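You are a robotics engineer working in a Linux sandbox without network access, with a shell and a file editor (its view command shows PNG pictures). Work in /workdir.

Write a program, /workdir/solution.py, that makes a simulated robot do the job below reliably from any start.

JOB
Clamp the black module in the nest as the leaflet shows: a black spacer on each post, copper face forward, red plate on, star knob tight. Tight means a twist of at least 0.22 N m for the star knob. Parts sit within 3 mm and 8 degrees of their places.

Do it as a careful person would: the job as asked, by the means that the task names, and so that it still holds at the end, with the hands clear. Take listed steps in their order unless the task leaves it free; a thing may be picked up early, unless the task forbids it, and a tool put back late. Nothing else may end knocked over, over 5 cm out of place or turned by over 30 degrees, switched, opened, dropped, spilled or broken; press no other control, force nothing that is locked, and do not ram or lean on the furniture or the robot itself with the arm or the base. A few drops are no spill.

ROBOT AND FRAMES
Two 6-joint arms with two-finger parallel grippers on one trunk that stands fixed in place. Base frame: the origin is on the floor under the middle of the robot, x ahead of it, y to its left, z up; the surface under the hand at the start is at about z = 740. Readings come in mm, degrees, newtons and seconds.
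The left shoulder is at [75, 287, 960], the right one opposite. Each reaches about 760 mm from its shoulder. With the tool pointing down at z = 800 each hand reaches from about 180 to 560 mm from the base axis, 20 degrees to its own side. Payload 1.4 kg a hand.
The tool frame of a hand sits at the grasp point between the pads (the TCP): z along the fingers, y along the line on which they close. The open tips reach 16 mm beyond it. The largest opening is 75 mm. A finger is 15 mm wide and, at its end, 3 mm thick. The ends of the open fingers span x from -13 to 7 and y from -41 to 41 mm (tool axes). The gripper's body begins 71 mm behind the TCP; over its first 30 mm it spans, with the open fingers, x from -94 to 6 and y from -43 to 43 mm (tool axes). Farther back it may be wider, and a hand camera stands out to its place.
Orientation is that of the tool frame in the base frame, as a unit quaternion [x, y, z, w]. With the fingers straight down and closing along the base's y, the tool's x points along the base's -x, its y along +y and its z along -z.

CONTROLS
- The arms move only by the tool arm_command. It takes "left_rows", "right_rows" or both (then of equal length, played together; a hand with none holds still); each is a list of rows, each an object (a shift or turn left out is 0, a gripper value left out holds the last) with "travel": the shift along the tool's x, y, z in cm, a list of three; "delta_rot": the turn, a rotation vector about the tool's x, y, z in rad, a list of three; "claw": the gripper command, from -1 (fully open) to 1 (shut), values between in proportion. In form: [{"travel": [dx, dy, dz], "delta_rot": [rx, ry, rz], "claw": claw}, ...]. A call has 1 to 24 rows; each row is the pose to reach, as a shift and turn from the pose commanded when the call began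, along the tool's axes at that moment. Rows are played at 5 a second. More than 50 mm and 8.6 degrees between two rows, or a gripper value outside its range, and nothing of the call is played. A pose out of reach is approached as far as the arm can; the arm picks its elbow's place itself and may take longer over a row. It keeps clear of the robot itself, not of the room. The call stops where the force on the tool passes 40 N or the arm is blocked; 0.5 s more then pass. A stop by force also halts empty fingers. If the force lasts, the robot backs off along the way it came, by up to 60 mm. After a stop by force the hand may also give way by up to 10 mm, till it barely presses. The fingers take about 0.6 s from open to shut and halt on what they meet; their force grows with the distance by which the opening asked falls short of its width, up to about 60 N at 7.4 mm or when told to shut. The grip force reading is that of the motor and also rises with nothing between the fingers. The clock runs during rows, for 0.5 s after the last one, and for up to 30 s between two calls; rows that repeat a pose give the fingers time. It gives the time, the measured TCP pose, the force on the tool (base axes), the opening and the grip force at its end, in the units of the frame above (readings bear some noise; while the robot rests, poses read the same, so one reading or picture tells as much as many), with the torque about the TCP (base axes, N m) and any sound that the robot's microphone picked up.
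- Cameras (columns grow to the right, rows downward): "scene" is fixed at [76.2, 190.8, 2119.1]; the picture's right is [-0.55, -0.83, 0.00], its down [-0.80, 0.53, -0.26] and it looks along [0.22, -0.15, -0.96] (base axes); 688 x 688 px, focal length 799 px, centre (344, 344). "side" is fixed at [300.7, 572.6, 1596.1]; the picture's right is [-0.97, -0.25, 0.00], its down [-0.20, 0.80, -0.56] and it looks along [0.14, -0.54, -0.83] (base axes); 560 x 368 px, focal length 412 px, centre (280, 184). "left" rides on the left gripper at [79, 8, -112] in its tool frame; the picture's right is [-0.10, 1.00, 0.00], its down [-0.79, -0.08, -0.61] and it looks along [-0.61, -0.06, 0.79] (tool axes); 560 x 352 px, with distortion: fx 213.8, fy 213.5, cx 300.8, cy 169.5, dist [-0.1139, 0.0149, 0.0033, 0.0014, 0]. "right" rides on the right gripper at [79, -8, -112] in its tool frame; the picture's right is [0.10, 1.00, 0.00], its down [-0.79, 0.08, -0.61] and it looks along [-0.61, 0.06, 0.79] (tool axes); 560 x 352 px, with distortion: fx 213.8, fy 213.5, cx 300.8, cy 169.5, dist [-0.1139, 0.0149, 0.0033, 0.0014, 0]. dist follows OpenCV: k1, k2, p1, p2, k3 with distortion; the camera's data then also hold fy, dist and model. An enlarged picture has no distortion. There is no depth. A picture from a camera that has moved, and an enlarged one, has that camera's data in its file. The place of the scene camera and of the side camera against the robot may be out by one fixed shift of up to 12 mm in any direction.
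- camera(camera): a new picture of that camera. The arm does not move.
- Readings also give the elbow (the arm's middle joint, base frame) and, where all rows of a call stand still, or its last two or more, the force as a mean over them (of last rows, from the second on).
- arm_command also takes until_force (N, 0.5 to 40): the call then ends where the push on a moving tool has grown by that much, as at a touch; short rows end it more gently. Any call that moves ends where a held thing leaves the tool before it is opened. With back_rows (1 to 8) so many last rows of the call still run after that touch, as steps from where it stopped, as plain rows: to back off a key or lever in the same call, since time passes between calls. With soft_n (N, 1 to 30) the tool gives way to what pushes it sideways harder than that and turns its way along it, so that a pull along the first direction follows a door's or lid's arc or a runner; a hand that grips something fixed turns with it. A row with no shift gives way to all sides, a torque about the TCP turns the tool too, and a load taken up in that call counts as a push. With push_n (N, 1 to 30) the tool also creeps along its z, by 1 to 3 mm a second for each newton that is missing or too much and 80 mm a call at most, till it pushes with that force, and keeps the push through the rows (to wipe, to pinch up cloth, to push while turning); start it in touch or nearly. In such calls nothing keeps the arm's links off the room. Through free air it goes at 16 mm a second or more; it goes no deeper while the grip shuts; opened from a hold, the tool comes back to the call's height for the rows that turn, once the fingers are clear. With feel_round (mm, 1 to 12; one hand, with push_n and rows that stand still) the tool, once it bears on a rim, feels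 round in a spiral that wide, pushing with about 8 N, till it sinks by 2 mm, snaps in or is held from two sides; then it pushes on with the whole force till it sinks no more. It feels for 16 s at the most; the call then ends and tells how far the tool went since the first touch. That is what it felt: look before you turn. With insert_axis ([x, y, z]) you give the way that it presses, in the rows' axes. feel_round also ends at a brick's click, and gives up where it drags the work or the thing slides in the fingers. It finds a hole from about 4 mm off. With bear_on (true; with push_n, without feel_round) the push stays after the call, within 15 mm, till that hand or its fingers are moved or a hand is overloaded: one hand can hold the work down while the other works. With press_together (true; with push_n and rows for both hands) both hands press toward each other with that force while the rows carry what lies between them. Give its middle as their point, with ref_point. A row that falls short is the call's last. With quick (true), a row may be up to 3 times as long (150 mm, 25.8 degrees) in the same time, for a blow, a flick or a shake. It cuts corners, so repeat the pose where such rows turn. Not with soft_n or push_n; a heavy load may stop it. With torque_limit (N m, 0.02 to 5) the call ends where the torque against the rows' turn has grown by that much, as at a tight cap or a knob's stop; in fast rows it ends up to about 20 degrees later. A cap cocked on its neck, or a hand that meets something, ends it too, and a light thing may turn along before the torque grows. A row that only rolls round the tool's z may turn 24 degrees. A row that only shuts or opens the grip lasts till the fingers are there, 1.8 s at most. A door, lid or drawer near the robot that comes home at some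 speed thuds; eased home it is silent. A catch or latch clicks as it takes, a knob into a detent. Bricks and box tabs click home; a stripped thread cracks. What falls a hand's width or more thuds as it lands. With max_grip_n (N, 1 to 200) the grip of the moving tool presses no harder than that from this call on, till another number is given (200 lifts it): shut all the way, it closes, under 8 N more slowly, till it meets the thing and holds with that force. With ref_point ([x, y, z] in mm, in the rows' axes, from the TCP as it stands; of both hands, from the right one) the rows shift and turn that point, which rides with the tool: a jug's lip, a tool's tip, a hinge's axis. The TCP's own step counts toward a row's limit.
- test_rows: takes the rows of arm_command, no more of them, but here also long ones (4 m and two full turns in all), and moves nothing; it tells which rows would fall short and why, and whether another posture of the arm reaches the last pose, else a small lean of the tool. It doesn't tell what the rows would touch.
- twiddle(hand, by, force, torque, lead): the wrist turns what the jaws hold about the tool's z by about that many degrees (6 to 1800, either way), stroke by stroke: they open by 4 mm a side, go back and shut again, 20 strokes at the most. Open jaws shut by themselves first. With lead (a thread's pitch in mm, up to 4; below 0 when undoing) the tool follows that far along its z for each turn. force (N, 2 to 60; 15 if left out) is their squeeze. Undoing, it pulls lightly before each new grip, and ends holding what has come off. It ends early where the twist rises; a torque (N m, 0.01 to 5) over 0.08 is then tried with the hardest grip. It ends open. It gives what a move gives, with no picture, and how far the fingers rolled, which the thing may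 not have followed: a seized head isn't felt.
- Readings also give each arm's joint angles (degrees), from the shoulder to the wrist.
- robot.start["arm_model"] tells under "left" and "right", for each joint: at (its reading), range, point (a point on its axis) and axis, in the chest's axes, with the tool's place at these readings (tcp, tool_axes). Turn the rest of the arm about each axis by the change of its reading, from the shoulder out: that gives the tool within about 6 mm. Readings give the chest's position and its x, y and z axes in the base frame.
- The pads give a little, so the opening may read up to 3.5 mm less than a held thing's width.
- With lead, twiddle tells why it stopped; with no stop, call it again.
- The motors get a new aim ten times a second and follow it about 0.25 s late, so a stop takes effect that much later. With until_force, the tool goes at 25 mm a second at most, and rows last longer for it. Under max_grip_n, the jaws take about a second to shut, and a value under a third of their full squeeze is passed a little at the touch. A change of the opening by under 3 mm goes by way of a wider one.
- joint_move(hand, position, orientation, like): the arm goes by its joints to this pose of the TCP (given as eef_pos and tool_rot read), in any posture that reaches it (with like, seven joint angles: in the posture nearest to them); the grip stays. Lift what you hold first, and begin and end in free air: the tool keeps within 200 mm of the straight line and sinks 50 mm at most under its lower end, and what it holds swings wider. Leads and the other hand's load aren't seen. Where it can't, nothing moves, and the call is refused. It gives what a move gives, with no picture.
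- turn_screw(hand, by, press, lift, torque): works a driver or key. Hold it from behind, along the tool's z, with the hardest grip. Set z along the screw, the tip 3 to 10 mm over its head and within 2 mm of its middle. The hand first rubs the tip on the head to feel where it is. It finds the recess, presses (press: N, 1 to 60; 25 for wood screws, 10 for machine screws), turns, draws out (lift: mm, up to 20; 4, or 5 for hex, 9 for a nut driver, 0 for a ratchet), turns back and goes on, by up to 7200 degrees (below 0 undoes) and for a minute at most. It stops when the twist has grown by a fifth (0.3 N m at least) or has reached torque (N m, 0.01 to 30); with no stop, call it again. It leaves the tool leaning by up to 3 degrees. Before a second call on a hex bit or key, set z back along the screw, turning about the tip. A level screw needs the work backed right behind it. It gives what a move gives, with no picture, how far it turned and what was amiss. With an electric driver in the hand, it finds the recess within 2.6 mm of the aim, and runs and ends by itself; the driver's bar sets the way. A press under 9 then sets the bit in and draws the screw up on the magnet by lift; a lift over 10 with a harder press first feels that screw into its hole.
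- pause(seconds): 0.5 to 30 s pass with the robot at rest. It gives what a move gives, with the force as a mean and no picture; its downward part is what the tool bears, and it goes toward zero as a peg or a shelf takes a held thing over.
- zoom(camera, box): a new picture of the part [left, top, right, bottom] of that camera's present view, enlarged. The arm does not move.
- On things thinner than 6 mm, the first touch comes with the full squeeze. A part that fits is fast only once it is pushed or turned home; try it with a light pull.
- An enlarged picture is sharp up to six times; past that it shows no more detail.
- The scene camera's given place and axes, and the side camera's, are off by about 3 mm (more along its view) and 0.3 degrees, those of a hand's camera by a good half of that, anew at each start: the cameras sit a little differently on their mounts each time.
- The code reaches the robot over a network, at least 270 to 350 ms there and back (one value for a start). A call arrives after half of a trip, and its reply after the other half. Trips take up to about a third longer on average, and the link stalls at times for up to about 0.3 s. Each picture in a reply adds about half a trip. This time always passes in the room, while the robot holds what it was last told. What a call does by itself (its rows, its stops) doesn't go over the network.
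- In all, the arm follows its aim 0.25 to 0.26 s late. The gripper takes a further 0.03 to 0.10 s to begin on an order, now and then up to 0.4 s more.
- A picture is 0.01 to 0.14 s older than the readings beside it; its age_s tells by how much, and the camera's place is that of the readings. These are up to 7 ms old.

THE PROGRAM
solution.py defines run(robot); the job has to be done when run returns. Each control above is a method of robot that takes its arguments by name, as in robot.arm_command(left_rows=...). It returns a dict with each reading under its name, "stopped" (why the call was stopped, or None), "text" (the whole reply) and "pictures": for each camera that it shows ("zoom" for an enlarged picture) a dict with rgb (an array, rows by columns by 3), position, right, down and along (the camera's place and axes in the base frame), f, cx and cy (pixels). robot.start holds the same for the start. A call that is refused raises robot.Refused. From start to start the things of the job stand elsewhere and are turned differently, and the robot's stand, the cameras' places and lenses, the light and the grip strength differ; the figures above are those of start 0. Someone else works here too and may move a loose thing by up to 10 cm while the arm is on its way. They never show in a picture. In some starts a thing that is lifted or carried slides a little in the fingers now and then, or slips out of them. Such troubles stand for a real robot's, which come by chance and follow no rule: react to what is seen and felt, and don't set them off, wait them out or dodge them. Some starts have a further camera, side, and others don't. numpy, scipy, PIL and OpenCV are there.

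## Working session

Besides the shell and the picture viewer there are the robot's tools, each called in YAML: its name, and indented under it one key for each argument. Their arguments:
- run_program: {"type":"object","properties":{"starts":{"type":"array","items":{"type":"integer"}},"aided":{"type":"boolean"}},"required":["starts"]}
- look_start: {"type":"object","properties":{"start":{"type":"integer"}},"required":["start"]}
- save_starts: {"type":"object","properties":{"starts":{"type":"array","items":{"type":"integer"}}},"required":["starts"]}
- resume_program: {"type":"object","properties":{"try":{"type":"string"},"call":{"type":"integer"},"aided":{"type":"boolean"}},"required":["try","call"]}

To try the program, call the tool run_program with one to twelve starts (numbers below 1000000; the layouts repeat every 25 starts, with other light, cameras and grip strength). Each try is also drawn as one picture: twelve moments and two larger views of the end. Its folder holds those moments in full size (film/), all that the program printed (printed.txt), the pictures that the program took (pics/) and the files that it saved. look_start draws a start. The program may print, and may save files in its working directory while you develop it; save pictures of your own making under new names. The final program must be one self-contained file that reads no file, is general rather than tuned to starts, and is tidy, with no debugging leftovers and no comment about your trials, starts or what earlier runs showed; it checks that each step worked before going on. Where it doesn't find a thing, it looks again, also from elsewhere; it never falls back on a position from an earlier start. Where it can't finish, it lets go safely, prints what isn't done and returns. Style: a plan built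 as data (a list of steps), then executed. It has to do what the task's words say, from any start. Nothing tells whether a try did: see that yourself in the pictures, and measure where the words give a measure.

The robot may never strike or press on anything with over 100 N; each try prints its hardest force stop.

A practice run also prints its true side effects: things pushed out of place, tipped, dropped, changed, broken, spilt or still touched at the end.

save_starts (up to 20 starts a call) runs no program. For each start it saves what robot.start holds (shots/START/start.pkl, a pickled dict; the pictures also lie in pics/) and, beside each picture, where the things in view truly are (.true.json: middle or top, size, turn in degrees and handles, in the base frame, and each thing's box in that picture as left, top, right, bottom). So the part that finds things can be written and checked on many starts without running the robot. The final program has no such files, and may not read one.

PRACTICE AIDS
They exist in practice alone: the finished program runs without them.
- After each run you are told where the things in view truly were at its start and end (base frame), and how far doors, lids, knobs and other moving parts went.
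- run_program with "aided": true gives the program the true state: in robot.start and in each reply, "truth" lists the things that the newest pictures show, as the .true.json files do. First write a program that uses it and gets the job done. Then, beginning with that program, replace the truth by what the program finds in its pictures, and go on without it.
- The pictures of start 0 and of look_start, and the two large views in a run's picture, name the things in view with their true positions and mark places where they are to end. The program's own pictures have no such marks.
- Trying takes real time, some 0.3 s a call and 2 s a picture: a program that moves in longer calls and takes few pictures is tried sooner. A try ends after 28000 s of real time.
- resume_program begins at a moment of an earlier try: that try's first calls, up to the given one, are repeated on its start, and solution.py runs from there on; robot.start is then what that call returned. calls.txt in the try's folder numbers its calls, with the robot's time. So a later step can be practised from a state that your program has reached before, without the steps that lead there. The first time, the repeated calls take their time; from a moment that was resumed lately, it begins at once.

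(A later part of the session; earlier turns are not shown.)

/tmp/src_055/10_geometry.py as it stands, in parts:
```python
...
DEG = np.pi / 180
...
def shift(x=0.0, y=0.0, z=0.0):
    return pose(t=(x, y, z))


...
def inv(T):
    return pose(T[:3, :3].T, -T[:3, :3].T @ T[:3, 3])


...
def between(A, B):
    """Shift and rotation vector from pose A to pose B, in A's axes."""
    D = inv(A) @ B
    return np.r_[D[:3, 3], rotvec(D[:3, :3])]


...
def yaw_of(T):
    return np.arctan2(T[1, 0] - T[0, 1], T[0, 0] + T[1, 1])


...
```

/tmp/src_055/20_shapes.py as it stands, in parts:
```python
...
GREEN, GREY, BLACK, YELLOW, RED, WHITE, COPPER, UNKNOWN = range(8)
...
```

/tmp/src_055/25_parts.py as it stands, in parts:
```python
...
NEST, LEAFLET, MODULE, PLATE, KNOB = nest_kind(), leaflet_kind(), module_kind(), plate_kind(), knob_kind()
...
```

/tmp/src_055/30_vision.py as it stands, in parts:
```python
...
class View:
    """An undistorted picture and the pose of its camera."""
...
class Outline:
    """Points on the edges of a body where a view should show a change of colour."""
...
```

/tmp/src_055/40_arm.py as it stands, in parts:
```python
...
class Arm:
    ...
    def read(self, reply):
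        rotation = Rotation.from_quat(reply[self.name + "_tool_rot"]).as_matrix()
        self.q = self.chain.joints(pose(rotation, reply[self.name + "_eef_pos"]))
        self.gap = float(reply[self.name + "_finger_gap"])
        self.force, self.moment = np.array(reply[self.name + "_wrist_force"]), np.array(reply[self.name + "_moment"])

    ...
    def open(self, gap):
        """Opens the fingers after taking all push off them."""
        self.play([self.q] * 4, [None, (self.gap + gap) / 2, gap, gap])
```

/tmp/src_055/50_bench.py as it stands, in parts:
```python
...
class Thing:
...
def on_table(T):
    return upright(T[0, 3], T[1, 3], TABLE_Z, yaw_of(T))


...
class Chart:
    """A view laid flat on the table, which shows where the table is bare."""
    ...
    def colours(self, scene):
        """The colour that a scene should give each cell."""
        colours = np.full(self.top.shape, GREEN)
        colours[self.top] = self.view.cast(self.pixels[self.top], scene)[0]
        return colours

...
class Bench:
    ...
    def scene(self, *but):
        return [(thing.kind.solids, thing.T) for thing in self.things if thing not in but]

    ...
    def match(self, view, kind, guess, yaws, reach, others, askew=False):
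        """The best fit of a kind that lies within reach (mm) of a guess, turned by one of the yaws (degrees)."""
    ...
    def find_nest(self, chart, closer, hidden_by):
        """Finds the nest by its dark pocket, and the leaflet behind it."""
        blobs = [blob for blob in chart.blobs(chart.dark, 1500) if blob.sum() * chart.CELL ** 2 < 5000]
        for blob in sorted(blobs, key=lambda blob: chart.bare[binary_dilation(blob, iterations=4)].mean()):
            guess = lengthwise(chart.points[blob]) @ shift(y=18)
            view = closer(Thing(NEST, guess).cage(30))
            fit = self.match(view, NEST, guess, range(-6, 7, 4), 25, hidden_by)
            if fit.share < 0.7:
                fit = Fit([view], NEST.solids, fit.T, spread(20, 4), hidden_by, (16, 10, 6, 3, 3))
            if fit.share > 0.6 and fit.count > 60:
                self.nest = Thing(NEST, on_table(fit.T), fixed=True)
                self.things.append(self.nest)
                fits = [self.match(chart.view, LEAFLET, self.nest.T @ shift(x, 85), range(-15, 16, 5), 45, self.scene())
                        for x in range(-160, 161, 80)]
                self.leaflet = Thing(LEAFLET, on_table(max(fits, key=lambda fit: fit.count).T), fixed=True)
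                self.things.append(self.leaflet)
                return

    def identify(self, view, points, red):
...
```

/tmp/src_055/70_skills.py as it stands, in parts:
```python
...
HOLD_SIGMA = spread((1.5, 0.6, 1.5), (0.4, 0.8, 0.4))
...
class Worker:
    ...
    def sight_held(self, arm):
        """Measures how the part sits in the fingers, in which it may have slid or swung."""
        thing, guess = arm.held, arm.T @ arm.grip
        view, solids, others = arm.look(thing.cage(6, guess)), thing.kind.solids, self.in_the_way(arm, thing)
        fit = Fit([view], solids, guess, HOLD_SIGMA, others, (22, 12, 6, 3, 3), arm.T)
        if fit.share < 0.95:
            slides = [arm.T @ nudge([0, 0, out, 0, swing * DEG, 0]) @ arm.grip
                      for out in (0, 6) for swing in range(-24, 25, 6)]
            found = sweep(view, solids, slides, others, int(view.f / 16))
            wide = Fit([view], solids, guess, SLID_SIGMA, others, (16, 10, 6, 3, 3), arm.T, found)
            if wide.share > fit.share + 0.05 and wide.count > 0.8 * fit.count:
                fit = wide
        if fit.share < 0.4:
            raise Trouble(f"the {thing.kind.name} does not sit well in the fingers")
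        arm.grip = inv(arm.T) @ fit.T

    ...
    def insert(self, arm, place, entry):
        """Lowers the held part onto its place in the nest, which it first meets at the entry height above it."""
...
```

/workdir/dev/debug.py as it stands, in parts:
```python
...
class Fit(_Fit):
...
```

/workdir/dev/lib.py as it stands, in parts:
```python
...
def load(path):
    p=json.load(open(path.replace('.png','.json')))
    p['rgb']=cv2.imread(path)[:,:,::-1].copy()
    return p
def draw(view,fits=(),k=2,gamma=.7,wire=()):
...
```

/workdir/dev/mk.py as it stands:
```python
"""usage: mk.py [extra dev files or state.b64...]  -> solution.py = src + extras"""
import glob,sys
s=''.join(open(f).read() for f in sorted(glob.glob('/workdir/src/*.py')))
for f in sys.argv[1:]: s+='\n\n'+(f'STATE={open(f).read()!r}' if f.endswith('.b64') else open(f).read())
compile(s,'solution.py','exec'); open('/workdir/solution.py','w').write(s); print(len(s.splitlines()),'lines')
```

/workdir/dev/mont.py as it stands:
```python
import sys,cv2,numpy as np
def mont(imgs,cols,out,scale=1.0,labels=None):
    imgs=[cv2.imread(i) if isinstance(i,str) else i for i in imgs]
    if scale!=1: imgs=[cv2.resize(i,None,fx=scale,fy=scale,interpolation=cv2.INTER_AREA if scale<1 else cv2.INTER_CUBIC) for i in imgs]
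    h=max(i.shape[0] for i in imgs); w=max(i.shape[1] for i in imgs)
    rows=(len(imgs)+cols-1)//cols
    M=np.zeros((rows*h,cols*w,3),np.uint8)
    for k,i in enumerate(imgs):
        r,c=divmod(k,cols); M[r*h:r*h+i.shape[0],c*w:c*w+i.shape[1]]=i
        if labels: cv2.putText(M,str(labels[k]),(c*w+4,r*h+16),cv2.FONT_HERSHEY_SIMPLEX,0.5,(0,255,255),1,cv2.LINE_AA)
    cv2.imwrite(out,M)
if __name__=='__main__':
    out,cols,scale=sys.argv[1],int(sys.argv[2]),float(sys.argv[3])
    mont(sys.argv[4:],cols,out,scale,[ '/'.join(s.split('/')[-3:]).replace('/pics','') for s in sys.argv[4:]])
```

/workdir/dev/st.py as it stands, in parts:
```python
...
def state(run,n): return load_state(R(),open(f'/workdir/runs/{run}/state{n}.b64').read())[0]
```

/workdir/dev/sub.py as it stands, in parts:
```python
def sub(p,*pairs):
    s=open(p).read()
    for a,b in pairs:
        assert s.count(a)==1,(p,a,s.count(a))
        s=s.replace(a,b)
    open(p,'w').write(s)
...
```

View /workdir/runs/055_start238/pics/008_zoom.png

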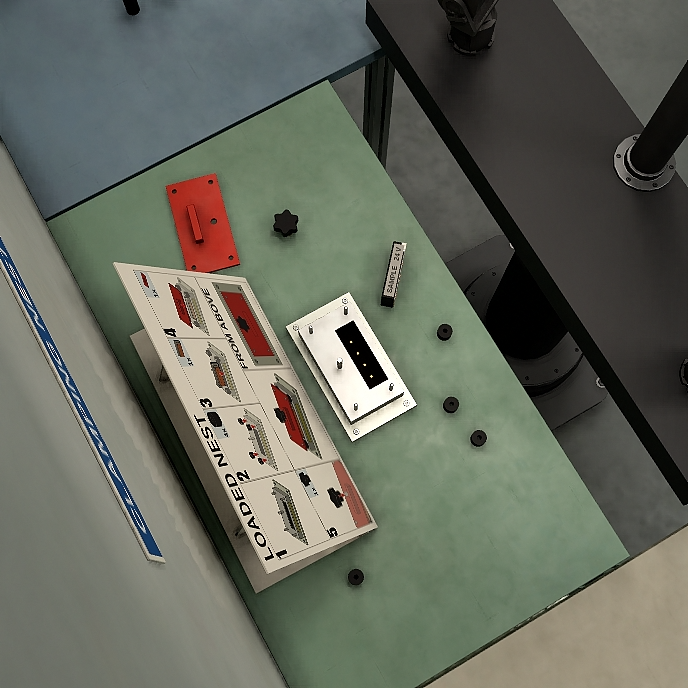

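```bash
cd /workdir; export OMP_NUM_THREADS=1; cat > dev/leaf.py <<'E'
exec(open('/workdir/dev/lib.py').read())
import base64,zlib,re
LAY=pickle.load(open('/workdir/dev/layouts.pkl','rb'))
def cases():
    for d in sorted(glob.glob('/workdir/runs/0[45][0-9]_start*')):
        sts=sorted(glob.glob(d+'/state*.b64'),key=lambda f:int(re.findall(r'state(\d+)',f)[0]))
        if len(sts)<2 or not os.path.exists(d+'/pics/000_scene.png'): continue
        s=pickle.loads(zlib.decompress(base64.b64decode(open(sts[1]).read())))
        if sts[0].endswith('state0.b64') and len(s['things'])>1:
            n=int(re.findall(r'start(\d+)',d)[0])
            yield d,n,s['things'][0][1],s['things'][1][1]
if __name__=='__main__':
    for d,n,nest,leaf in cases():
        L=LAY[n%25]; sh=nest[:2,3]-L['nest']
        e=between(L['leaflet'],shift(*-sh)@leaf)
        if abs(e[0])>8 or abs(e[1])>6 or abs(e[5])>2*DEG: print(d[-13:],n%25,e[[0,1]].round(),round(e[5]/DEG,1))
    print(sum(1 for _ in cases()))
    for i in range(25):
        L=LAY[i]; print(i,(inv(L['leaflet'])@np.r_[L['nest'],740,1])[:2].round(),round(yaw_of(L['leaflet'])/DEG),end=' | ')
E
python3 dev/leaf.py
```

```text
/047_start202 2 [-9. -4.] 0.2
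s/047_start40 15 [33. -1.] 0.6
s/047_start65 15 [33.  1.] 0.8
/049_start215 15 [30. -1.] 0.7
/050_start217 17 [-14.  -1.] -0.2
/050_start219 19 [-10.   4.] -0.0
/050_start240 15 [30. -1.] 0.6
/054_start227 2 [-9. -3.] 0.2
/054_start229 4 [-10.  -6.] -0.1
/055_start238 13 [-35.  -2.] 0.1
/055_start242 17 [-10.   2.] -0.2
48
0 [ 12. -94.] -87 | 1 [ 32. -84.] -86 | 2 [-15. -98.] -87 | 3 [ 41. -88.] -90 | 4 [ -34. -102.] -91 | 5 [  3. -91.] -87 | 6 [ 16. -88.] -89 | 7 [139. -86.] -93 | 8 [  2. -96.] -90 | 9 [ 18. -78.] -95 | 10 [ 19. -85.] -93 | 11 [-57. -89.] -87 | 12 [ 37. -84.] -91 | 13 [ 12. -79.] -92 | 14 [  34. -100.] -91 | 15 [ 37. -94.] -88 | 16 [100. -76.] -90 | 17 [-69. -86.] -90 | 18 [  11. -102.] -91 | 19 [-69. -79.] -87 | 20 [  -2. -103.] -91 | 21 [-47. -85.] -91 | 22 [-106. -102.] -92 | 23 [ 10. -84.] -85 | 24 [-29. -91.] -87 | 
```

```bash
cd /workdir; export OMP_NUM_THREADS=1; cat > dev/leaf2.py <<'E'
from leaf import *
import multiprocessing as mp
def job(c):
    d,n,nest,leaf=c
    zs=sorted(glob.glob(d+'/pics/*_zoom.png'))
    view=View(load(zs[0])); chart=Chart(view)
    t0=time.time()
    def misfit(T):
        covered = chart.colours([(LEAFLET.solids, T)]) != GREEN
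        return 2 * chart.bare[covered].sum() - chart.bare[binary_dilation(covered, iterations=5)].sum()
    xs=np.arange(-80,81,4)
    m=np.array([misfit(leaf@shift(x)) for x in xs])
    new=leaf@shift(xs[m.argmin()])
    L=LAY[n%25]; sh=nest[:2,3]-L['nest']
    e0=between(L['leaflet'],shift(*-sh)@leaf); e=between(L['leaflet'],shift(*-sh)@new)
    far=m[np.abs(xs-xs[m.argmin()])>14].min()-m.min()
    return f"{d[-12:]} L{n%25} {e0[0]:.0f}->{e[0]:.0f} margin {far} {time.time()-t0:.1f}s"
if __name__=='__main__':
    with mp.Pool(8) as p:
        out=p.map(job,list(cases()))
    for i in range(0,len(out),2): print(' | '.join(out[i:i+2]))
E
nproc; cd dev; python3 leaf2.py
```

```text
1
047_start121 L21 0->0 margin 806 4.3s | 047_start200 L0 1->1 margin 854 2.0s
047_start201 L1 0->0 margin 1073 3.0s | 047_start202 L2 -9->-9 margin 1049 1.5s
047_start203 L3 -1->-1 margin 1172 2.4s | 047_start204 L4 -5->-9 margin 821 2.2s
/047_start40 L15 33->33 margin 919 3.0s | /047_start65 L15 33->29 margin 1048 2.5s
049_start205 L5 -3->-3 margin 1126 3.2s | 049_start206 L6 4->4 margin 1238 2.2s
049_start207 L7 5->5 margin 997 2.5s | 049_start208 L8 6->2 margin 990 2.6s
049_start209 L9 0->0 margin 1297 3.9s | 049_start210 L10 -2->-2 margin 1279 2.0s
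049_start211 L11 0->0 margin 1252 4.0s | 049_start212 L12 -2->-2 margin 1350 2.1s
049_start213 L13 -5->-5 margin 1274 2.2s | 049_start214 L14 -5->-5 margin 697 1.9s
049_start215 L15 30->34 margin 1018 2.9s | 049_start216 L16 -0->-0 margin 1016 2.6s
050_start217 L17 -14->-14 margin 474 1.6s | 050_start218 L18 1->1 margin 718 2.0s
050_start219 L19 -10->-14 margin 1077 2.3s | 050_start220 L20 -8->-8 margin 1128 1.9s
050_start221 L21 2->2 margin 1015 2.2s | 050_start222 L22 3->3 margin 1020 2.3s
050_start223 L23 0->0 margin 1102 2.1s | 050_start224 L24 -0->-0 margin 1150 2.1s
050_start240 L15 30->34 margin 916 2.2s | 050_start246 L21 -0->-0 margin 1105 2.0s
054_start222 L22 3->3 margin 1025 2.0s | 054_start225 L0 4->4 margin 834 3.3s
054_start226 L1 0->0 margin 642 2.2s | 054_start227 L2 -9->-5 margin 863 2.3s
054_start228 L3 -1->-1 margin 864 2.6s | 054_start229 L4 -10->-10 margin 764 2.0s
055_start230 L5 1->-3 margin 961 2.3s | 055_start231 L6 7->3 margin 1005 2.0s
055_start232 L7 3->3 margin 852 1.2s | 055_start233 L8 6->2 margin 908 1.4s
055_start234 L9 -4->-0 margin 1100 2.1s | 055_start235 L10 0->-4 margin 1025 1.5s
055_start236 L11 -2->-2 margin 495 0.8s | 055_start237 L12 -1->-1 margin 1023 1.4s
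055_start238 L13 -35->-7 margin 856 3.2s | 055_start239 L14 -7->-7 margin 1231 0.9s
055_start241 L16 -0->-0 margin 1352 1.8s | 055_start242 L17 -10->-14 margin 1086 0.8s
```

```bash
cd /workdir; export OMP_NUM_THREADS=1; cat > /tmp/l3.py <<'E'
import sys; sys.path.insert(0,'/workdir/dev')
from leaf import *
ims=[]
for d,n,nest,leaf in cases():
    if d.endswith(('050_start240','055_start242')):
        view=View(load(sorted(glob.glob(d+'/pics/*_zoom.png'))[0]))
        ims.append(draw(view,k=1,wire=[(LEAFLET.solids,leaf)]))
        print(leaf[:2,3],LAY[n%25]['leaflet'][:2,3],nest[:2,3],LAY[n%25]['nest'])
mont(ims,2,'/tmp/m.png')
E
python3 /tmp/l3.py; python3 -c "
import json
for t in json.load(open('/workdir/shots/15/pics/000_scene.true.json'))['things']: print(t['name'],t['centre'],t['yaw'])"
```

```text
[602.72  34.39] [595.67  66.63] [509.68  24.94] [503.  27.]
[592.   -78.32] [589.88 -91.26] [502.91 -20.4 ] [503. -23.]
sample module [493.0, 224.0, 761.0] 85.0
clamp plate [518.0, -253.0, 750.0] 90.0
nest spacer [357.0, 251.0, 748.0] -148.0
nest spacer [507.0, 327.0, 748.0] -49.0
nest spacer [666.0, 301.0, 748.0] 97.0
nest spacer [384.0, 46.0, 748.0] 36.0
star knob [353.0, -144.0, 757.0] -54.0
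```

View /tmp/m.png

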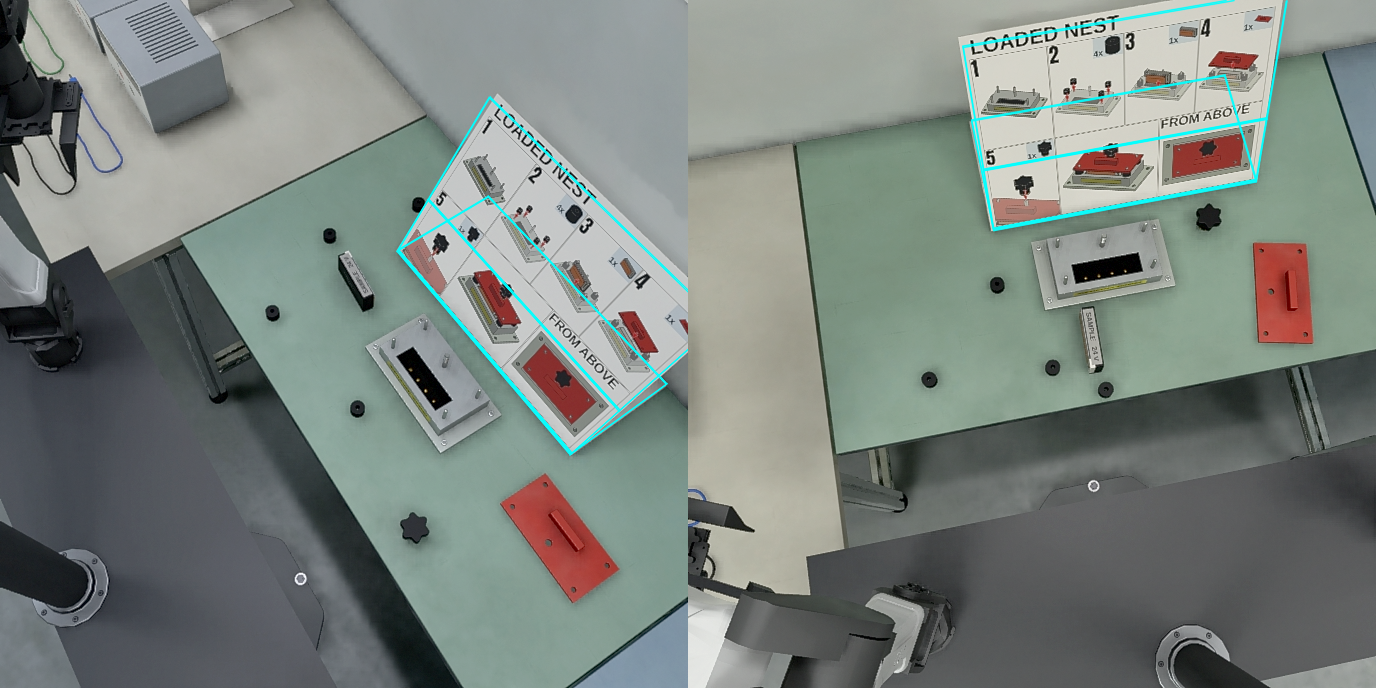

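```bash
cd /workdir; export OMP_NUM_THREADS=1; python3 - <<'E'
exec(open('/workdir/dev/sub.py').read())
sub('src/50_bench.py',('''        """Finds the nest by its dark pocket, and the leaflet behind it."""
''','''        """Finds the nest by its dark pocket."""
'''),('''                fits = [self.match(chart.view, LEAFLET, self.nest.T @ shift(x, 85), range(-15, 16, 5), 45, self.scene())
                        for x in range(-160, 161, 80)]
                self.leaflet = Thing(LEAFLET, on_table(max(fits, key=lambda fit: fit.count).T), fixed=True)
                self.things.append(self.leaflet)
                return
''','''                self.find_leaflet(chart)
                return

    def find_leaflet(self, chart):
        """Finds the leaflet's foot behind the nest, and slides it along until bare table lies beside it, not under it."""
        def misfit(T):
            covered = chart.colours([(LEAFLET.solids, T)]) != GREEN
            return 2 * chart.bare[covered].sum() - chart.bare[binary_dilation(covered, iterations=5)].sum()

        fits = [self.match(chart.view, LEAFLET, self.nest.T @ shift(x, 85), range(-15, 16, 5), 45, self.scene())
                for x in range(-160, 161, 80)]
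        foot = on_table(max(fits, key=lambda fit: fit.count).T)
        self.leaflet = Thing(LEAFLET, min((foot @ shift(x) for x in range(-120, 121, 3)), key=misfit), fixed=True)
        self.things.append(self.leaflet)
'''))
sub('src/50_bench.py',('''"""Finds the leaflet's foot behind the nest, and slides it along until bare table lies beside it, not under it."""''','''"""Finds the leaflet's foot behind the nest, and slides it along until it covers no bare table."""'''))
E
grep -n "share 0\| sight_held 0.0\|TROUBLE" runs/055_start237/log.txt | head; grep -n -B14 "TROUBLE" runs/055_start237/log.txt | head -40
```

```text
36:[48] TROUBLE put a spacer on post 1 the spacer is not where it was seen
106:[141]  fit 42 sight_held 0.0 0 [0. 0. 0. 0. 0. 0.]
107:[141]  fit 43 sight_held 0.0 0 [ 0.  0. -0.  0. -0.  0.]
108:[141] TROUBLE put a spacer on post 3 the spacer does not sit well in the fingers
140:[177] TROUBLE put a spacer on post 4 the spacer is not where it was seen
22-[39]  fit 10 calibrate 0.96 393 [-0.5  1.1 -1.7  0.6  0.3  0.2]
23-[39] misfits [1.3 3.2 1.6 1.6]
24-[41]  fit 11 calibrate 0.72 360 [-0.1 -0.3 -0.3  0.3  0.  -0.4]
25-[41] misfits [1.8 3.  1.6 1.5 0.9]
26-[41]  fit 12 calibrate 0.96 436 [-0.6 -1.8 -1.7 -0.  -0.   0. ]
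27-[41] misfits [2.1 2.9 2.  1.2 1. ]
28-[41] STEP 1 put a spacer on post 1
29-[41] STATE 1
30-[41] transfer spacer left True 27 19.05 [516.9  98.2 740. ] [ 0.  0. 10.]
31-[46]  fit 13 sight 1.0 54 [-0.5  1.9 -2.1  0.   0.   0. ]
32-[46] sight [(1.0, 54, 0.97)]
33-[48]  fit 14 sight 0.0 0 [0. 0. 0. 0. 0. 0.]
34-[48]  fit 15 sight 0.0 0 [0. 0. 0. 0. 0. 0.]
35-[48] sight [(0.0, 0, 0.0)]
36:[48] TROUBLE put a spacer on post 1 the spacer is not where it was seen
--
94-[127]  fit 38 sight 0.98 93 [-0.2 -0.1  0.4  0.1  0.1  0. ]
95-[127] sight [(0.98, 93, 1.0)]
96-[128] shut [-1.6 -0.2 -0.2  0.  -0.2  0.1] 20.6
97-[131]  fit 39 sight_held 0.97 32 [-0.8 -1.  -1.5 -0.1  0.1 -0. ]
98-[132]  fit 40 sight_nest 0.93 349 [ 1.1 -3.  -0.3  0.   0.2 -0.2]
99-[134]  fit 41 sight_nest 0.91 321 [-0.5  0.2  0.   0.   0.   0.1]
100-[134] above [-0.2 -1.4 31.1] [0. 0.]
101-[136] trimmed [-0.6  0.2 30.8]
102-[137] down [-0.8 -1.  26.5] [-4.5  4.1  3.3]
103-[138] wiggled [ 1.   0.9 17.3] [-5.1  3.7  0.5]
104-[139] down [1.3 1.5 7.4] [ 1.6 -1.6  2.6]
105-[140] down [ 2.3  1.1 -0.9] [0.6 0.2 3.2]
106-[141]  fit 42 sight_held 0.0 0 [0. 0. 0. 0. 0. 0.]
107-[141]  fit 43 sight_held 0.0 0 [ 0.  0. -0.  0. -0.  0.]
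108:[141] TROUBLE put a spacer on post 3 the spacer does not sit well in the fingers
--
126-[168] down [ 0.9 -0.3 26.7] [1.3 0.1 5.3]
127-[169] wiggled [ 2.7 -0.1 19. ] [ 1.3 -1.4  0.8]
128-[170] down [1.4 0.9 7.8] [ 0.2 -1.   2. ]
129-[171] down [ 1.8  0.7 -0.4] [-1.1 -1.3  3.2]
130-[172]  fit 50 sight_held 1.0 6 [-0.4 -0.2 -0.6 -0.   0.1  0. ]
131-[172] seen [ 1.5  0.5 -1.1] [-1.1 -1.3  3.2]
132-[175]  fit 51 sight_nest 0.92 357 [ 0.4 -1.9  1.   0.1  0.2 -0.1]
133-[175]  fit 52 confirm 1.0 28 [-0.1  0.3 -0.2  0.1  0.  -0. ]
```

```bash
cd /workdir; export OMP_NUM_THREADS=1; python3 dev/mont.py /tmp/m.png 3 0.8 runs/055_start237/f013.jpg runs/055_start237/f014.jpg runs/055_start237/f015.jpg runs/055_start237/f039.jpg runs/055_start237/f042.jpg runs/055_start237/f050.jpg; sed -n 36,48p runs/055_start237/log.txt
```

```text
[48] TROUBLE put a spacer on post 1 the spacer is not where it was seen
[50] STEP 1 put a spacer on post 1
[50] STATE 1
[56] transfer spacer left True 27 19.06 [367.3 276.7 740. ] [ 0.  0. 10.]
[59]  fit 16 sight 1.0 48 [ 0.   2.  -2.3  0.   0.  -0. ]
[59] sight [(1.0, 48, 0.98)]
[61]  fit 17 sight 1.0 89 [1.  0.6 1.8 0.1 0.2 0. ]
[61] sight [(1.0, 89, 1.0)]
[65]  fit 18 sight 0.98 108 [-0.1  0.2  0.5  0.1  0.3  0. ]
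[65] sight [(0.98, 108, 1.0)]
[66] shut [-2.  -0.1  0.   0.1  0.   0.1] 20.8
[69]  fit 19 sight_held 1.0 65 [-0.1 -0.2 -0.5  0.3  0.   0. ]
[70]  fit 20 sight_nest 0.95 335 [-0.  -2.  -1.5  0.2  0.3 -0.1]
```

View /tmp/m.png

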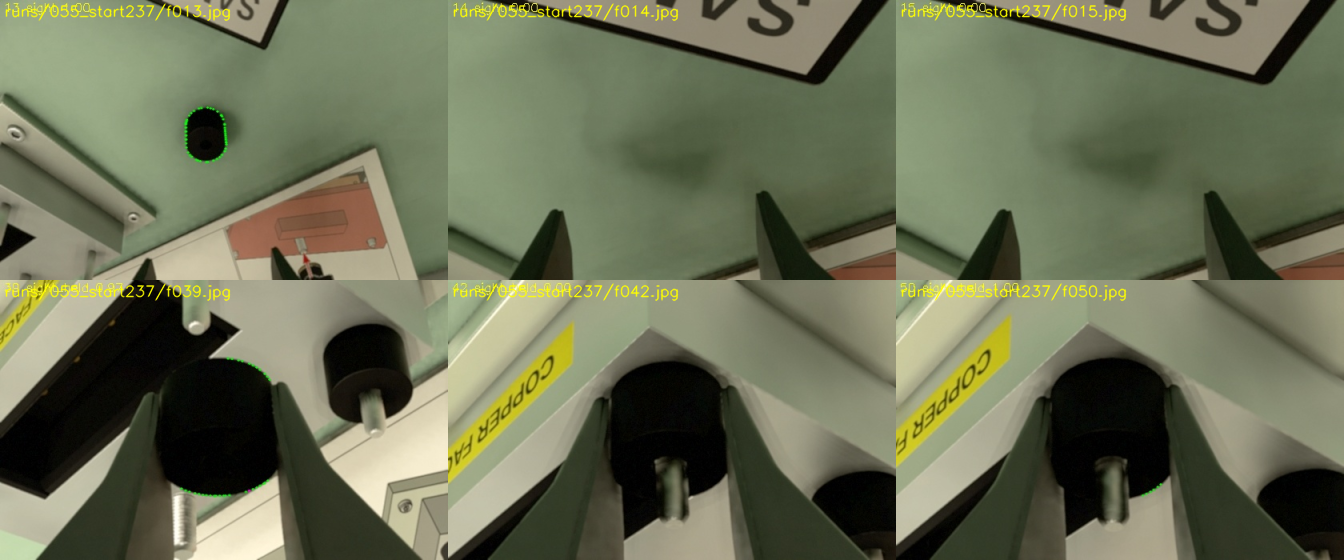

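```bash
cd /workdir; export OMP_NUM_THREADS=1; python3 - <<'E'
exec(open('/workdir/dev/sub.py').read())
sub('src/70_skills.py',('''        """Measures how the part sits in the fingers, in which it may have slid or swung."""
''','''        """Measures how the part sits in the fingers, in which it may have slid or swung, unless its edges are hidden."""
'''),('''        fit = Fit([view], solids, guess, HOLD_SIGMA, others, (22, 12, 6, 3, 3), arm.T)
''','''        if len(Outline(view, solids, guess, others).points) < 12:
            return
        fit = Fit([view], solids, guess, HOLD_SIGMA, others, (22, 12, 6, 3, 3), arm.T)
'''))
sub('src/70_skills.py',('''"""Measures how the part sits in the fingers, in which it may have slid or swung, unless its edges are hidden."""''','''"""Measures how the part sits in the fingers, where it may have slid or swung, unless its edges are hidden."""'''))
E
grep -h " sight_held " runs/0[45][0-9]_start*/log.txt | awk '{c=$6; if (c<12) a++; else if (c<24) b++; else d++} END {print a,b,d}'; python3 dev/mk.py dev/debug.py; awk 'length>120' src/*.py | grep -v "note("
```

```text
82 217 1036
1876 lines
```

run_program:
  starts: [238,237,263,265,271,250]

```text
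start 238: the program ran to its end; ended at 914 s after 402 calls; force stops 0; side effects: none; picture: runs/056_start238/film.png
truly, at the start (base frame, mm): sample module middle [330.0, -59.0, 761.0], turned -132.0 degrees; clamp plate middle [540.0, -279.0, 750.0], turned 76.0 degrees; nest spacer middle [597.0, 293.0, 748.0], turned 143.0 degrees; nest spacer middle [347.0, 213.0, 748.0], turned -140.0 degrees; nest spacer middle [356.0, 151.0, 748.0], turned 127.0 degrees; nest spacer middle [307.0, 53.0, 748.0], turned -30.0 degrees; star knob middle [430.0, -209.0, 757.0], turned -124.0 degrees; nest leaflet middle [626.0, 37.0, 873.0], turned -92.0 degrees
truly, at the end (base frame, mm): sample module middle [436.0, 27.0, 771.0], turned -90.0 degrees; clamp plate middle [453.0, 27.0, 802.0], turned -90.0 degrees; nest spacer middle [424.0, -38.0, 784.0], turned 102.0 degrees; nest spacer middle [424.0, 93.0, 784.0], turned -173.0 degrees; nest spacer middle [482.0, -38.0, 784.0], turned 103.0 degrees; nest spacer middle [482.0, 93.0, 784.0], turned -11.0 degrees; star knob middle [471.0, 27.0, 815.0], turned 177.0 degrees; long sleeve middle [398.0, -675.0, 773.0], turned -90.0 degrees; electronic load middle [383.0, 770.0, 799.0], turned -90.0 degrees; long sleeve middle [463.0, -675.0, 773.0], turned -90.0 degrees
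Trouble (put the red plate on): the right arm stopped in row 6 (right hand): the held thing left the tool; the commanded pose is now the measured one
The module is clamped and the knob is tight.

start 237: the program ran to its end; ended at 768 s after 348 calls; force stops 0; side effects: none; picture: runs/056_start237/film.png
truly, at the start (base frame, mm): sample module middle [445.0, 130.0, 761.0], turned -145.0 degrees; clamp plate middle [443.0, -274.0, 750.0], turned 13.0 degrees; nest spacer middle [522.0, 97.0, 748.0], turned 27.0 degrees; nest spacer middle [374.0, 276.0, 748.0], turned -166.0 degrees; nest spacer middle [323.0, 178.0, 748.0], turned -13.0 degrees; nest spacer middle [412.0, 56.0, 748.0], turned 109.0 degrees; star knob middle [420.0, -154.0, 757.0], turned 63.0 degrees
truly, at the end (base frame, mm): sample module middle [486.0, -73.0, 771.0], turned -90.0 degrees; clamp plate middle [502.0, -73.0, 802.0], turned -90.0 degrees; nest spacer middle [532.0, -8.0, 784.0], turned 26.0 degrees; nest spacer middle [474.0, -138.0, 784.0], turned 158.0 degrees; nest spacer middle [474.0, -8.0, 784.0], turned -33.0 degrees; nest spacer middle [532.0, -138.0, 784.0], turned 45.0 degrees; star knob middle [521.0, -73.0, 815.0], turned 32.0 degrees; electronic load middle [433.0, 670.0, 799.0], turned -90.0 degrees
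The module is clamped and the knob is tight.

start 263: the program ran to its end; ended at 851 s after 366 calls; force stops 0; side effects: none; picture: runs/056_start263/film.png
truly, at the start (base frame, mm): sample module middle [330.0, -59.0, 761.0], turned -132.0 degrees; clamp plate middle [540.0, -279.0, 750.0], turned 76.0 degrees; nest spacer middle [597.0, 293.0, 748.0], turned 143.0 degrees; nest spacer middle [347.0, 213.0, 748.0], turned -140.0 degrees; nest spacer middle [356.0, 151.0, 748.0], turned 127.0 degrees; nest spacer middle [307.0, 53.0, 748.0], turned -30.0 degrees; star knob middle [430.0, -209.0, 757.0], turned -124.0 degrees; nest leaflet middle [626.0, 37.0, 873.0], turned -92.0 degrees
truly, at the end (base frame, mm): sample module middle [435.0, 27.0, 771.0], turned -90.0 degrees; clamp plate middle [453.0, 28.0, 802.0], turned -90.0 degrees; nest spacer middle [424.0, -37.0, 784.0], turned 67.0 degrees; nest spacer middle [424.0, 92.0, 784.0], turned -160.0 degrees; nest spacer middle [482.0, -38.0, 784.0], turned 105.0 degrees; nest spacer middle [482.0, 92.0, 784.0], turned -10.0 degrees; star knob middle [471.0, 27.0, 815.0], turned -157.0 degrees; long sleeve middle [398.0, -675.0, 773.0], turned -90.0 degrees; electronic load middle [383.0, 770.0, 799.0], turned -90.0 degrees; long sleeve middle [463.0, -675.0, 773.0], turned -90.0 degrees
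Trouble (put a spacer on post 4): the spacer is not where it was seen
The module is clamped and the knob is tight.

start 265: the program ran to its end; ended at 819 s after 366 calls; force stops 0; side effects: none; picture: runs/056_start265/film.png
truly, at the start (base frame, mm): sample module middle [493.0, 224.0, 761.0], turned 85.0 degrees; clamp plate middle [518.0, -253.0, 750.0], turned 90.0 degrees; nest spacer middle [357.0, 251.0, 748.0], turned -148.0 degrees; nest spacer middle [507.0, 327.0, 748.0], turned -49.0 degrees; nest spacer middle [666.0, 301.0, 748.0], turned 97.0 degrees; nest spacer middle [384.0, 46.0, 748.0], turned 36.0 degrees; star knob middle [353.0, -144.0, 757.0], turned -54.0 degrees; long sleeve middle [448.0, -675.0, 773.0], turned -90.0 degrees; long sleeve middle [513.0, -675.0, 773.0], turned -90.0 degrees
truly, at the end (base frame, mm): sample module middle [485.0, 27.0, 771.0], turned -90.0 degrees; clamp plate middle [503.0, 28.0, 802.0], turned -90.0 degrees; nest spacer middle [474.0, 92.0, 784.0], turned -162.0 degrees; nest spacer middle [532.0, -38.0, 784.0], turned -84.0 degrees; nest spacer middle [474.0, -38.0, 784.0], turned 54.0 degrees; nest spacer middle [532.0, 92.0, 784.0], turned 45.0 degrees; star knob middle [521.0, 27.0, 815.0], turned -109.0 degrees; long sleeve middle [448.0, -675.0, 773.0], turned -90.0 degrees; electronic load middle [433.0, 770.0, 799.0], turned -90.0 degrees
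The module is clamped and the knob is tight.

start 271: the program ran to its end; ended at 919 s after 411 calls; force stops 0; side effects: none; picture: runs/056_start271/film.png
truly, at the start (base frame, mm): sample module middle [462.0, 16.0, 761.0], turned -128.0 degrees; clamp plate middle [567.0, -289.0, 750.0], turned 147.0 degrees; nest spacer middle [463.0, -72.0, 748.0], turned -168.0 degrees; nest spacer middle [484.0, 104.0, 748.0], turned -14.0 degrees; nest spacer middle [482.0, 359.0, 748.0], turned -147.0 degrees; nest spacer middle [761.0, 186.0, 748.0], turned -46.0 degrees; star knob middle [486.0, -133.0, 757.0], turned 116.0 degrees
truly, at the end (base frame, mm): sample module middle [585.0, -23.0, 771.0], turned -90.0 degrees; clamp plate middle [604.0, -24.0, 802.0], turned -90.0 degrees; nest spacer middle [632.0, -88.0, 784.0], turned 177.0 degrees; nest spacer middle [574.0, 42.0, 784.0], turned -15.0 degrees; nest spacer middle [632.0, 42.0, 784.0], turned 169.0 degrees; nest spacer middle [574.0, -88.0, 784.0], turned -119.0 degrees; star knob middle [621.0, -23.0, 815.0], turned 67.0 degrees
The module is clamped and the knob is tight.

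start 250: the program ran to its end; ended at 841 s after 377 calls; force stops 0; side effects: none; picture: runs/056_start250/film.png
truly, at the start (base frame, mm): sample module middle [440.0, -178.0, 761.0], turned -173.0 degrees; clamp plate middle [491.0, -267.0, 750.0], turned 170.0 degrees; nest spacer middle [478.0, 379.0, 748.0], turned 25.0 degrees; nest spacer middle [421.0, 319.0, 748.0], turned 32.0 degrees; nest spacer middle [454.0, 30.0, 748.0], turned 23.0 degrees; nest spacer middle [446.0, 175.0, 748.0], turned -136.0 degrees; star knob middle [445.0, -104.0, 757.0], turned -23.0 degrees; long sleeve middle [498.0, -675.0, 773.0], turned -90.0 degrees; long sleeve middle [563.0, -675.0, 773.0], turned -90.0 degrees
truly, at the end (base frame, mm): sample module middle [535.0, 28.0, 771.0], turned -90.0 degrees; clamp plate middle [554.0, 27.0, 802.0], turned -90.0 degrees; nest spacer middle [524.0, 92.0, 784.0], turned -13.0 degrees; nest spacer middle [524.0, -38.0, 784.0], turned -11.0 degrees; nest spacer middle [582.0, 92.0, 784.0], turned 43.0 degrees; nest spacer middle [582.0, -37.0, 784.0], turned -139.0 degrees; star knob middle [571.0, 27.0, 815.0], turned -115.0 degrees; long sleeve middle [498.0, -675.0, 773.0], turned -90.0 degrees
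Trouble (put a spacer on post 2): the spacer is not where it was seen
The module is clamped and the knob is tight.
```

```bash
cd /workdir; export OMP_NUM_THREADS=1; cp -r src dev/backup/src_056; cat dev/final.py; python3 dev/final.py; wc -l solution.py; awk 'length>120 {print FILENAME": "FNR}' solution.py; grep -n "note(\|note_step\|print(\|open(\|pickle\|truth" solution.py; python3 -m pyflakes solution.py 2>&1 | head; python3 - <<'E'
import ast,re,collections
src=open('/workdir/solution.py').read(); t=ast.parse(src)
words=collections.Counter(re.findall(r'[A-Za-z_]\w*',src))
defs=set()
for n in ast.walk(t):
    if isinstance(n,(ast.FunctionDef,ast.ClassDef)): defs.add(n.name)
    if isinstance(n,ast.Name) and isinstance(n.ctx,ast.Store): defs.add(n.id)
    if isinstance(n,ast.Attribute) and isinstance(n.ctx,ast.Store): defs.add(n.attr)
    if isinstance(n,ast.alias): defs.add(n.asname or n.name)
print([d for d in defs if words[d]<2])
for f in ast.walk(t):
    if isinstance(f,ast.FunctionDef):
        st={n.id for n in ast.walk(f) if isinstance(n,ast.Name) and isinstance(n.ctx,ast.Store)}|{a.arg for a in f.args.args}
        ld={n.id for n in ast.walk(f) if isinstance(n,ast.Name) and isinstance(n.ctx,ast.Load)}
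        u=st-ld-{'_','self'}
        if u: print(f.name,u)
E
```

```text
"""builds the clean solution.py: src without the logging lines"""
import glob,re
s=''.join(open(f).read() for f in sorted(glob.glob('/workdir/src/*.py')))
s=re.sub(r'(?m)^ *note(_step)?\(.*\n','',s)
s=re.sub(r'\n+(# -{20,} .*)\n+',r'\n\n\n\1\n\n',s) if False else re.sub(r'\n+(# -{20,} )',r'\n\n\n\1',s)
compile(s,'solution.py','exec'); open('/workdir/solution.py','w').write(s); print(len(s.splitlines()),'lines')
1796 lines
1796 solution.py
754:    def open(self, gap):
1368:                    print(f"While searching: {trouble}")
1554:        arm.open(min(arm.gap + OPENING + 1.5, 75))
1659:            arm.open(widest_gap(self.bench, arm.T, 20, 60))
1773:        print(f"Trouble ({what}): {trouble}")
1794:            print("Not done: " + "; ".join(step.text for step in plan[done:]))
1796:    print("The module is clamped and the knob is tight.")
python3.13: No module named pyflakes
[]
```

View /workdir/runs/056_start238/film.png

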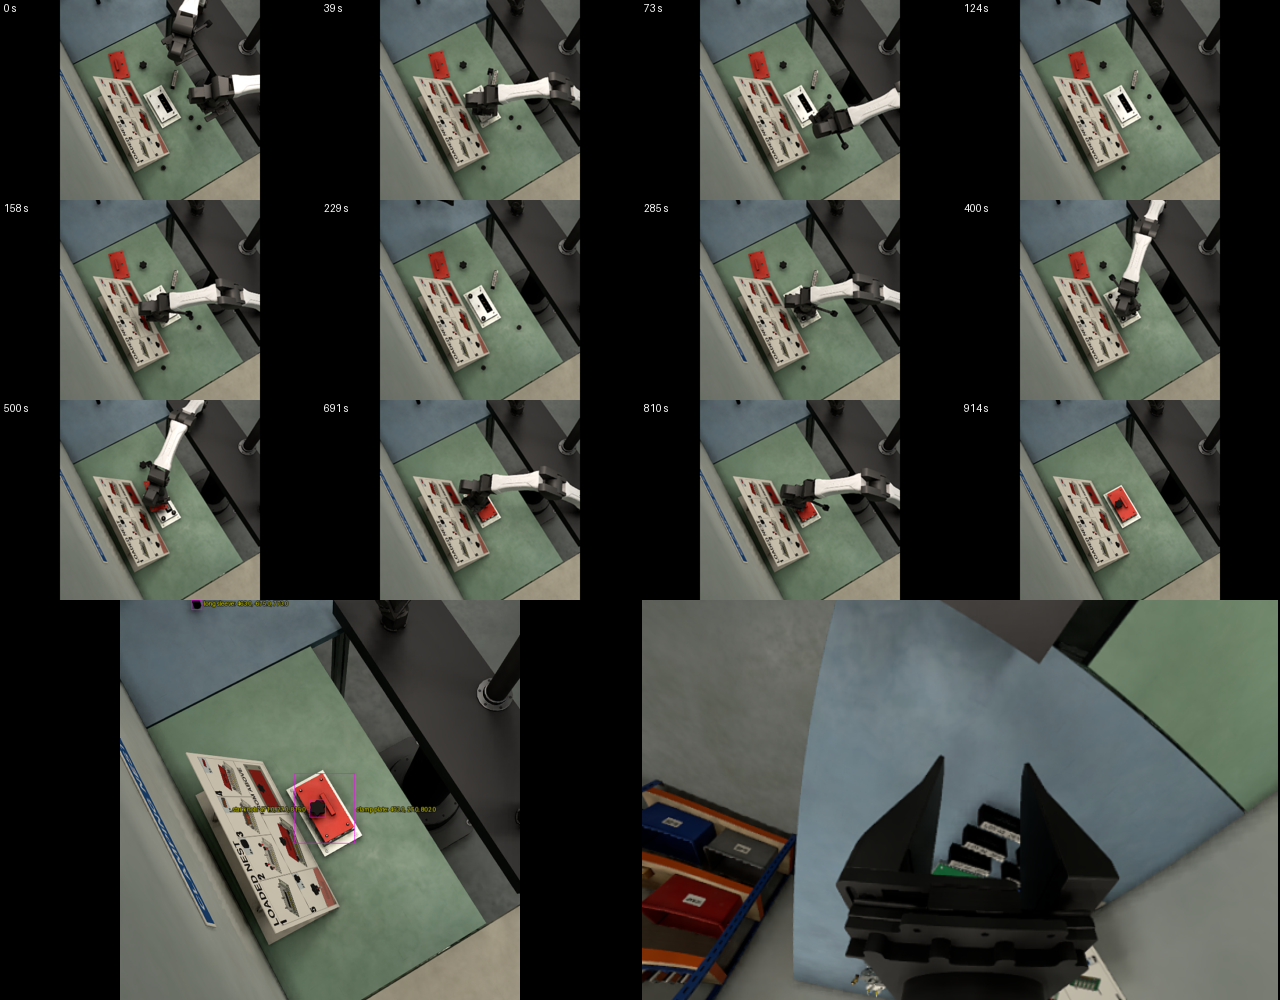

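```bash
cd /workdir; python3 - <<'E'
import glob,numpy as np
for d in sorted(glob.glob('runs/05[56]_start*')):
    tw=[l.split() for l in open(d+'/log.txt') if ' twist ' in l]
    if not tw: continue
    v=np.array([float(t[5]) for t in tw]); 
    print(d[-12:],'strokes',tw[-1][2],'free median %.2f max %.2f'%(np.median(v[:8]),v[:8].max()),'last',v[-4:], 'rise %.2f'%(v[-1]-np.median(v[:8])))
E
grep -n -B8 -A12 "TROUBLE" runs/056_start238/log.txt | cut -c1-170 | grep -v " fit " | head -30
```

```text
055_start230 strokes 38 free median 0.17 max 0.18 last [0.27 0.33 0.51 0.8 ] rise 0.64
055_start231 strokes 38 free median 0.15 max 0.21 last [0.14 0.32 0.33 0.61] rise 0.46
055_start232 strokes 38 free median 0.11 max 0.14 last [0.2  0.28 0.5  0.58] rise 0.47
055_start233 strokes 38 free median 0.13 max 0.18 last [0.17 0.31 0.51 0.7 ] rise 0.57
055_start234 strokes 38 free median 0.11 max 0.14 last [0.13 0.3  0.35 0.65] rise 0.54
055_start235 strokes 38 free median 0.08 max 0.10 last [0.19 0.28 0.35 0.69] rise 0.61
055_start236 strokes 38 free median 0.13 max 0.15 last [0.14 0.22 0.4  0.56] rise 0.43
055_start237 strokes 38 free median 0.10 max 0.16 last [0.22 0.28 0.38 0.68] rise 0.58
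055_start239 strokes 39 free median 0.13 max 0.21 last [0.23 0.36 0.53 0.78] rise 0.65
055_start241 strokes 37 free median 0.09 max 0.12 last [0.23 0.3  0.4  0.67] rise 0.58
055_start242 strokes 38 free median 0.14 max 0.22 last [0.17 0.36 0.54 0.83] rise 0.69
056_start237 strokes 38 free median 0.11 max 0.15 last [0.17 0.36 0.48 0.76] rise 0.65
056_start238 strokes 39 free median 0.12 max 0.17 last [0.3  0.42 0.47 0.7 ] rise 0.57
056_start250 strokes 39 free median 0.14 max 0.19 last [0.37 0.43 0.54 0.99] rise 0.85
056_start263 strokes 39 free median 0.11 max 0.16 last [0.25 0.33 0.47 0.62] rise 0.51
056_start265 strokes 39 free median 0.11 max 0.14 last [0.29 0.42 0.51 0.85] rise 0.74
056_start271 strokes 39 free median 0.18 max 0.22 last [0.29 0.47 0.51 0.88] rise 0.70
179-[203] sight [(1.0, 147, 0.98)]
181-[205] sight [(1.0, 175, 1.0)]
183-[208] sight [(1.0, 175, 1.0)]
184-[209] shut [ 0.1  0.2 -0.6 -0.1 -0.1  0. ] 59.7
185-[210] STOPPED stopped in row 6 (right hand): the held thing left the tool; the commanded pose is now the measured one
186:[210] TROUBLE put the red plate on the right arm stopped in row 6 (right hand): the held thing left the tool; the commanded pose is now the measured one
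187-[211] STEP 6 put the red plate on
188-[211] STATE 6
189-[216] transfer plate right False 10 28.13 [ 544.  -273.6  740. ] [ 0.  0. 10.]
192-[219] sight [(1.0, 147, 0.98)]
194-[221] sight [(1.0, 178, 1.0)]
196-[225] sight [(1.0, 174, 1.0)]
197-[226] shut [-0.5  1.4 -1.1 -0.2 -0.6 -0. ] 59.6
198-[231] setting 2 2.52 [-0.8  0.4  7.2]
```

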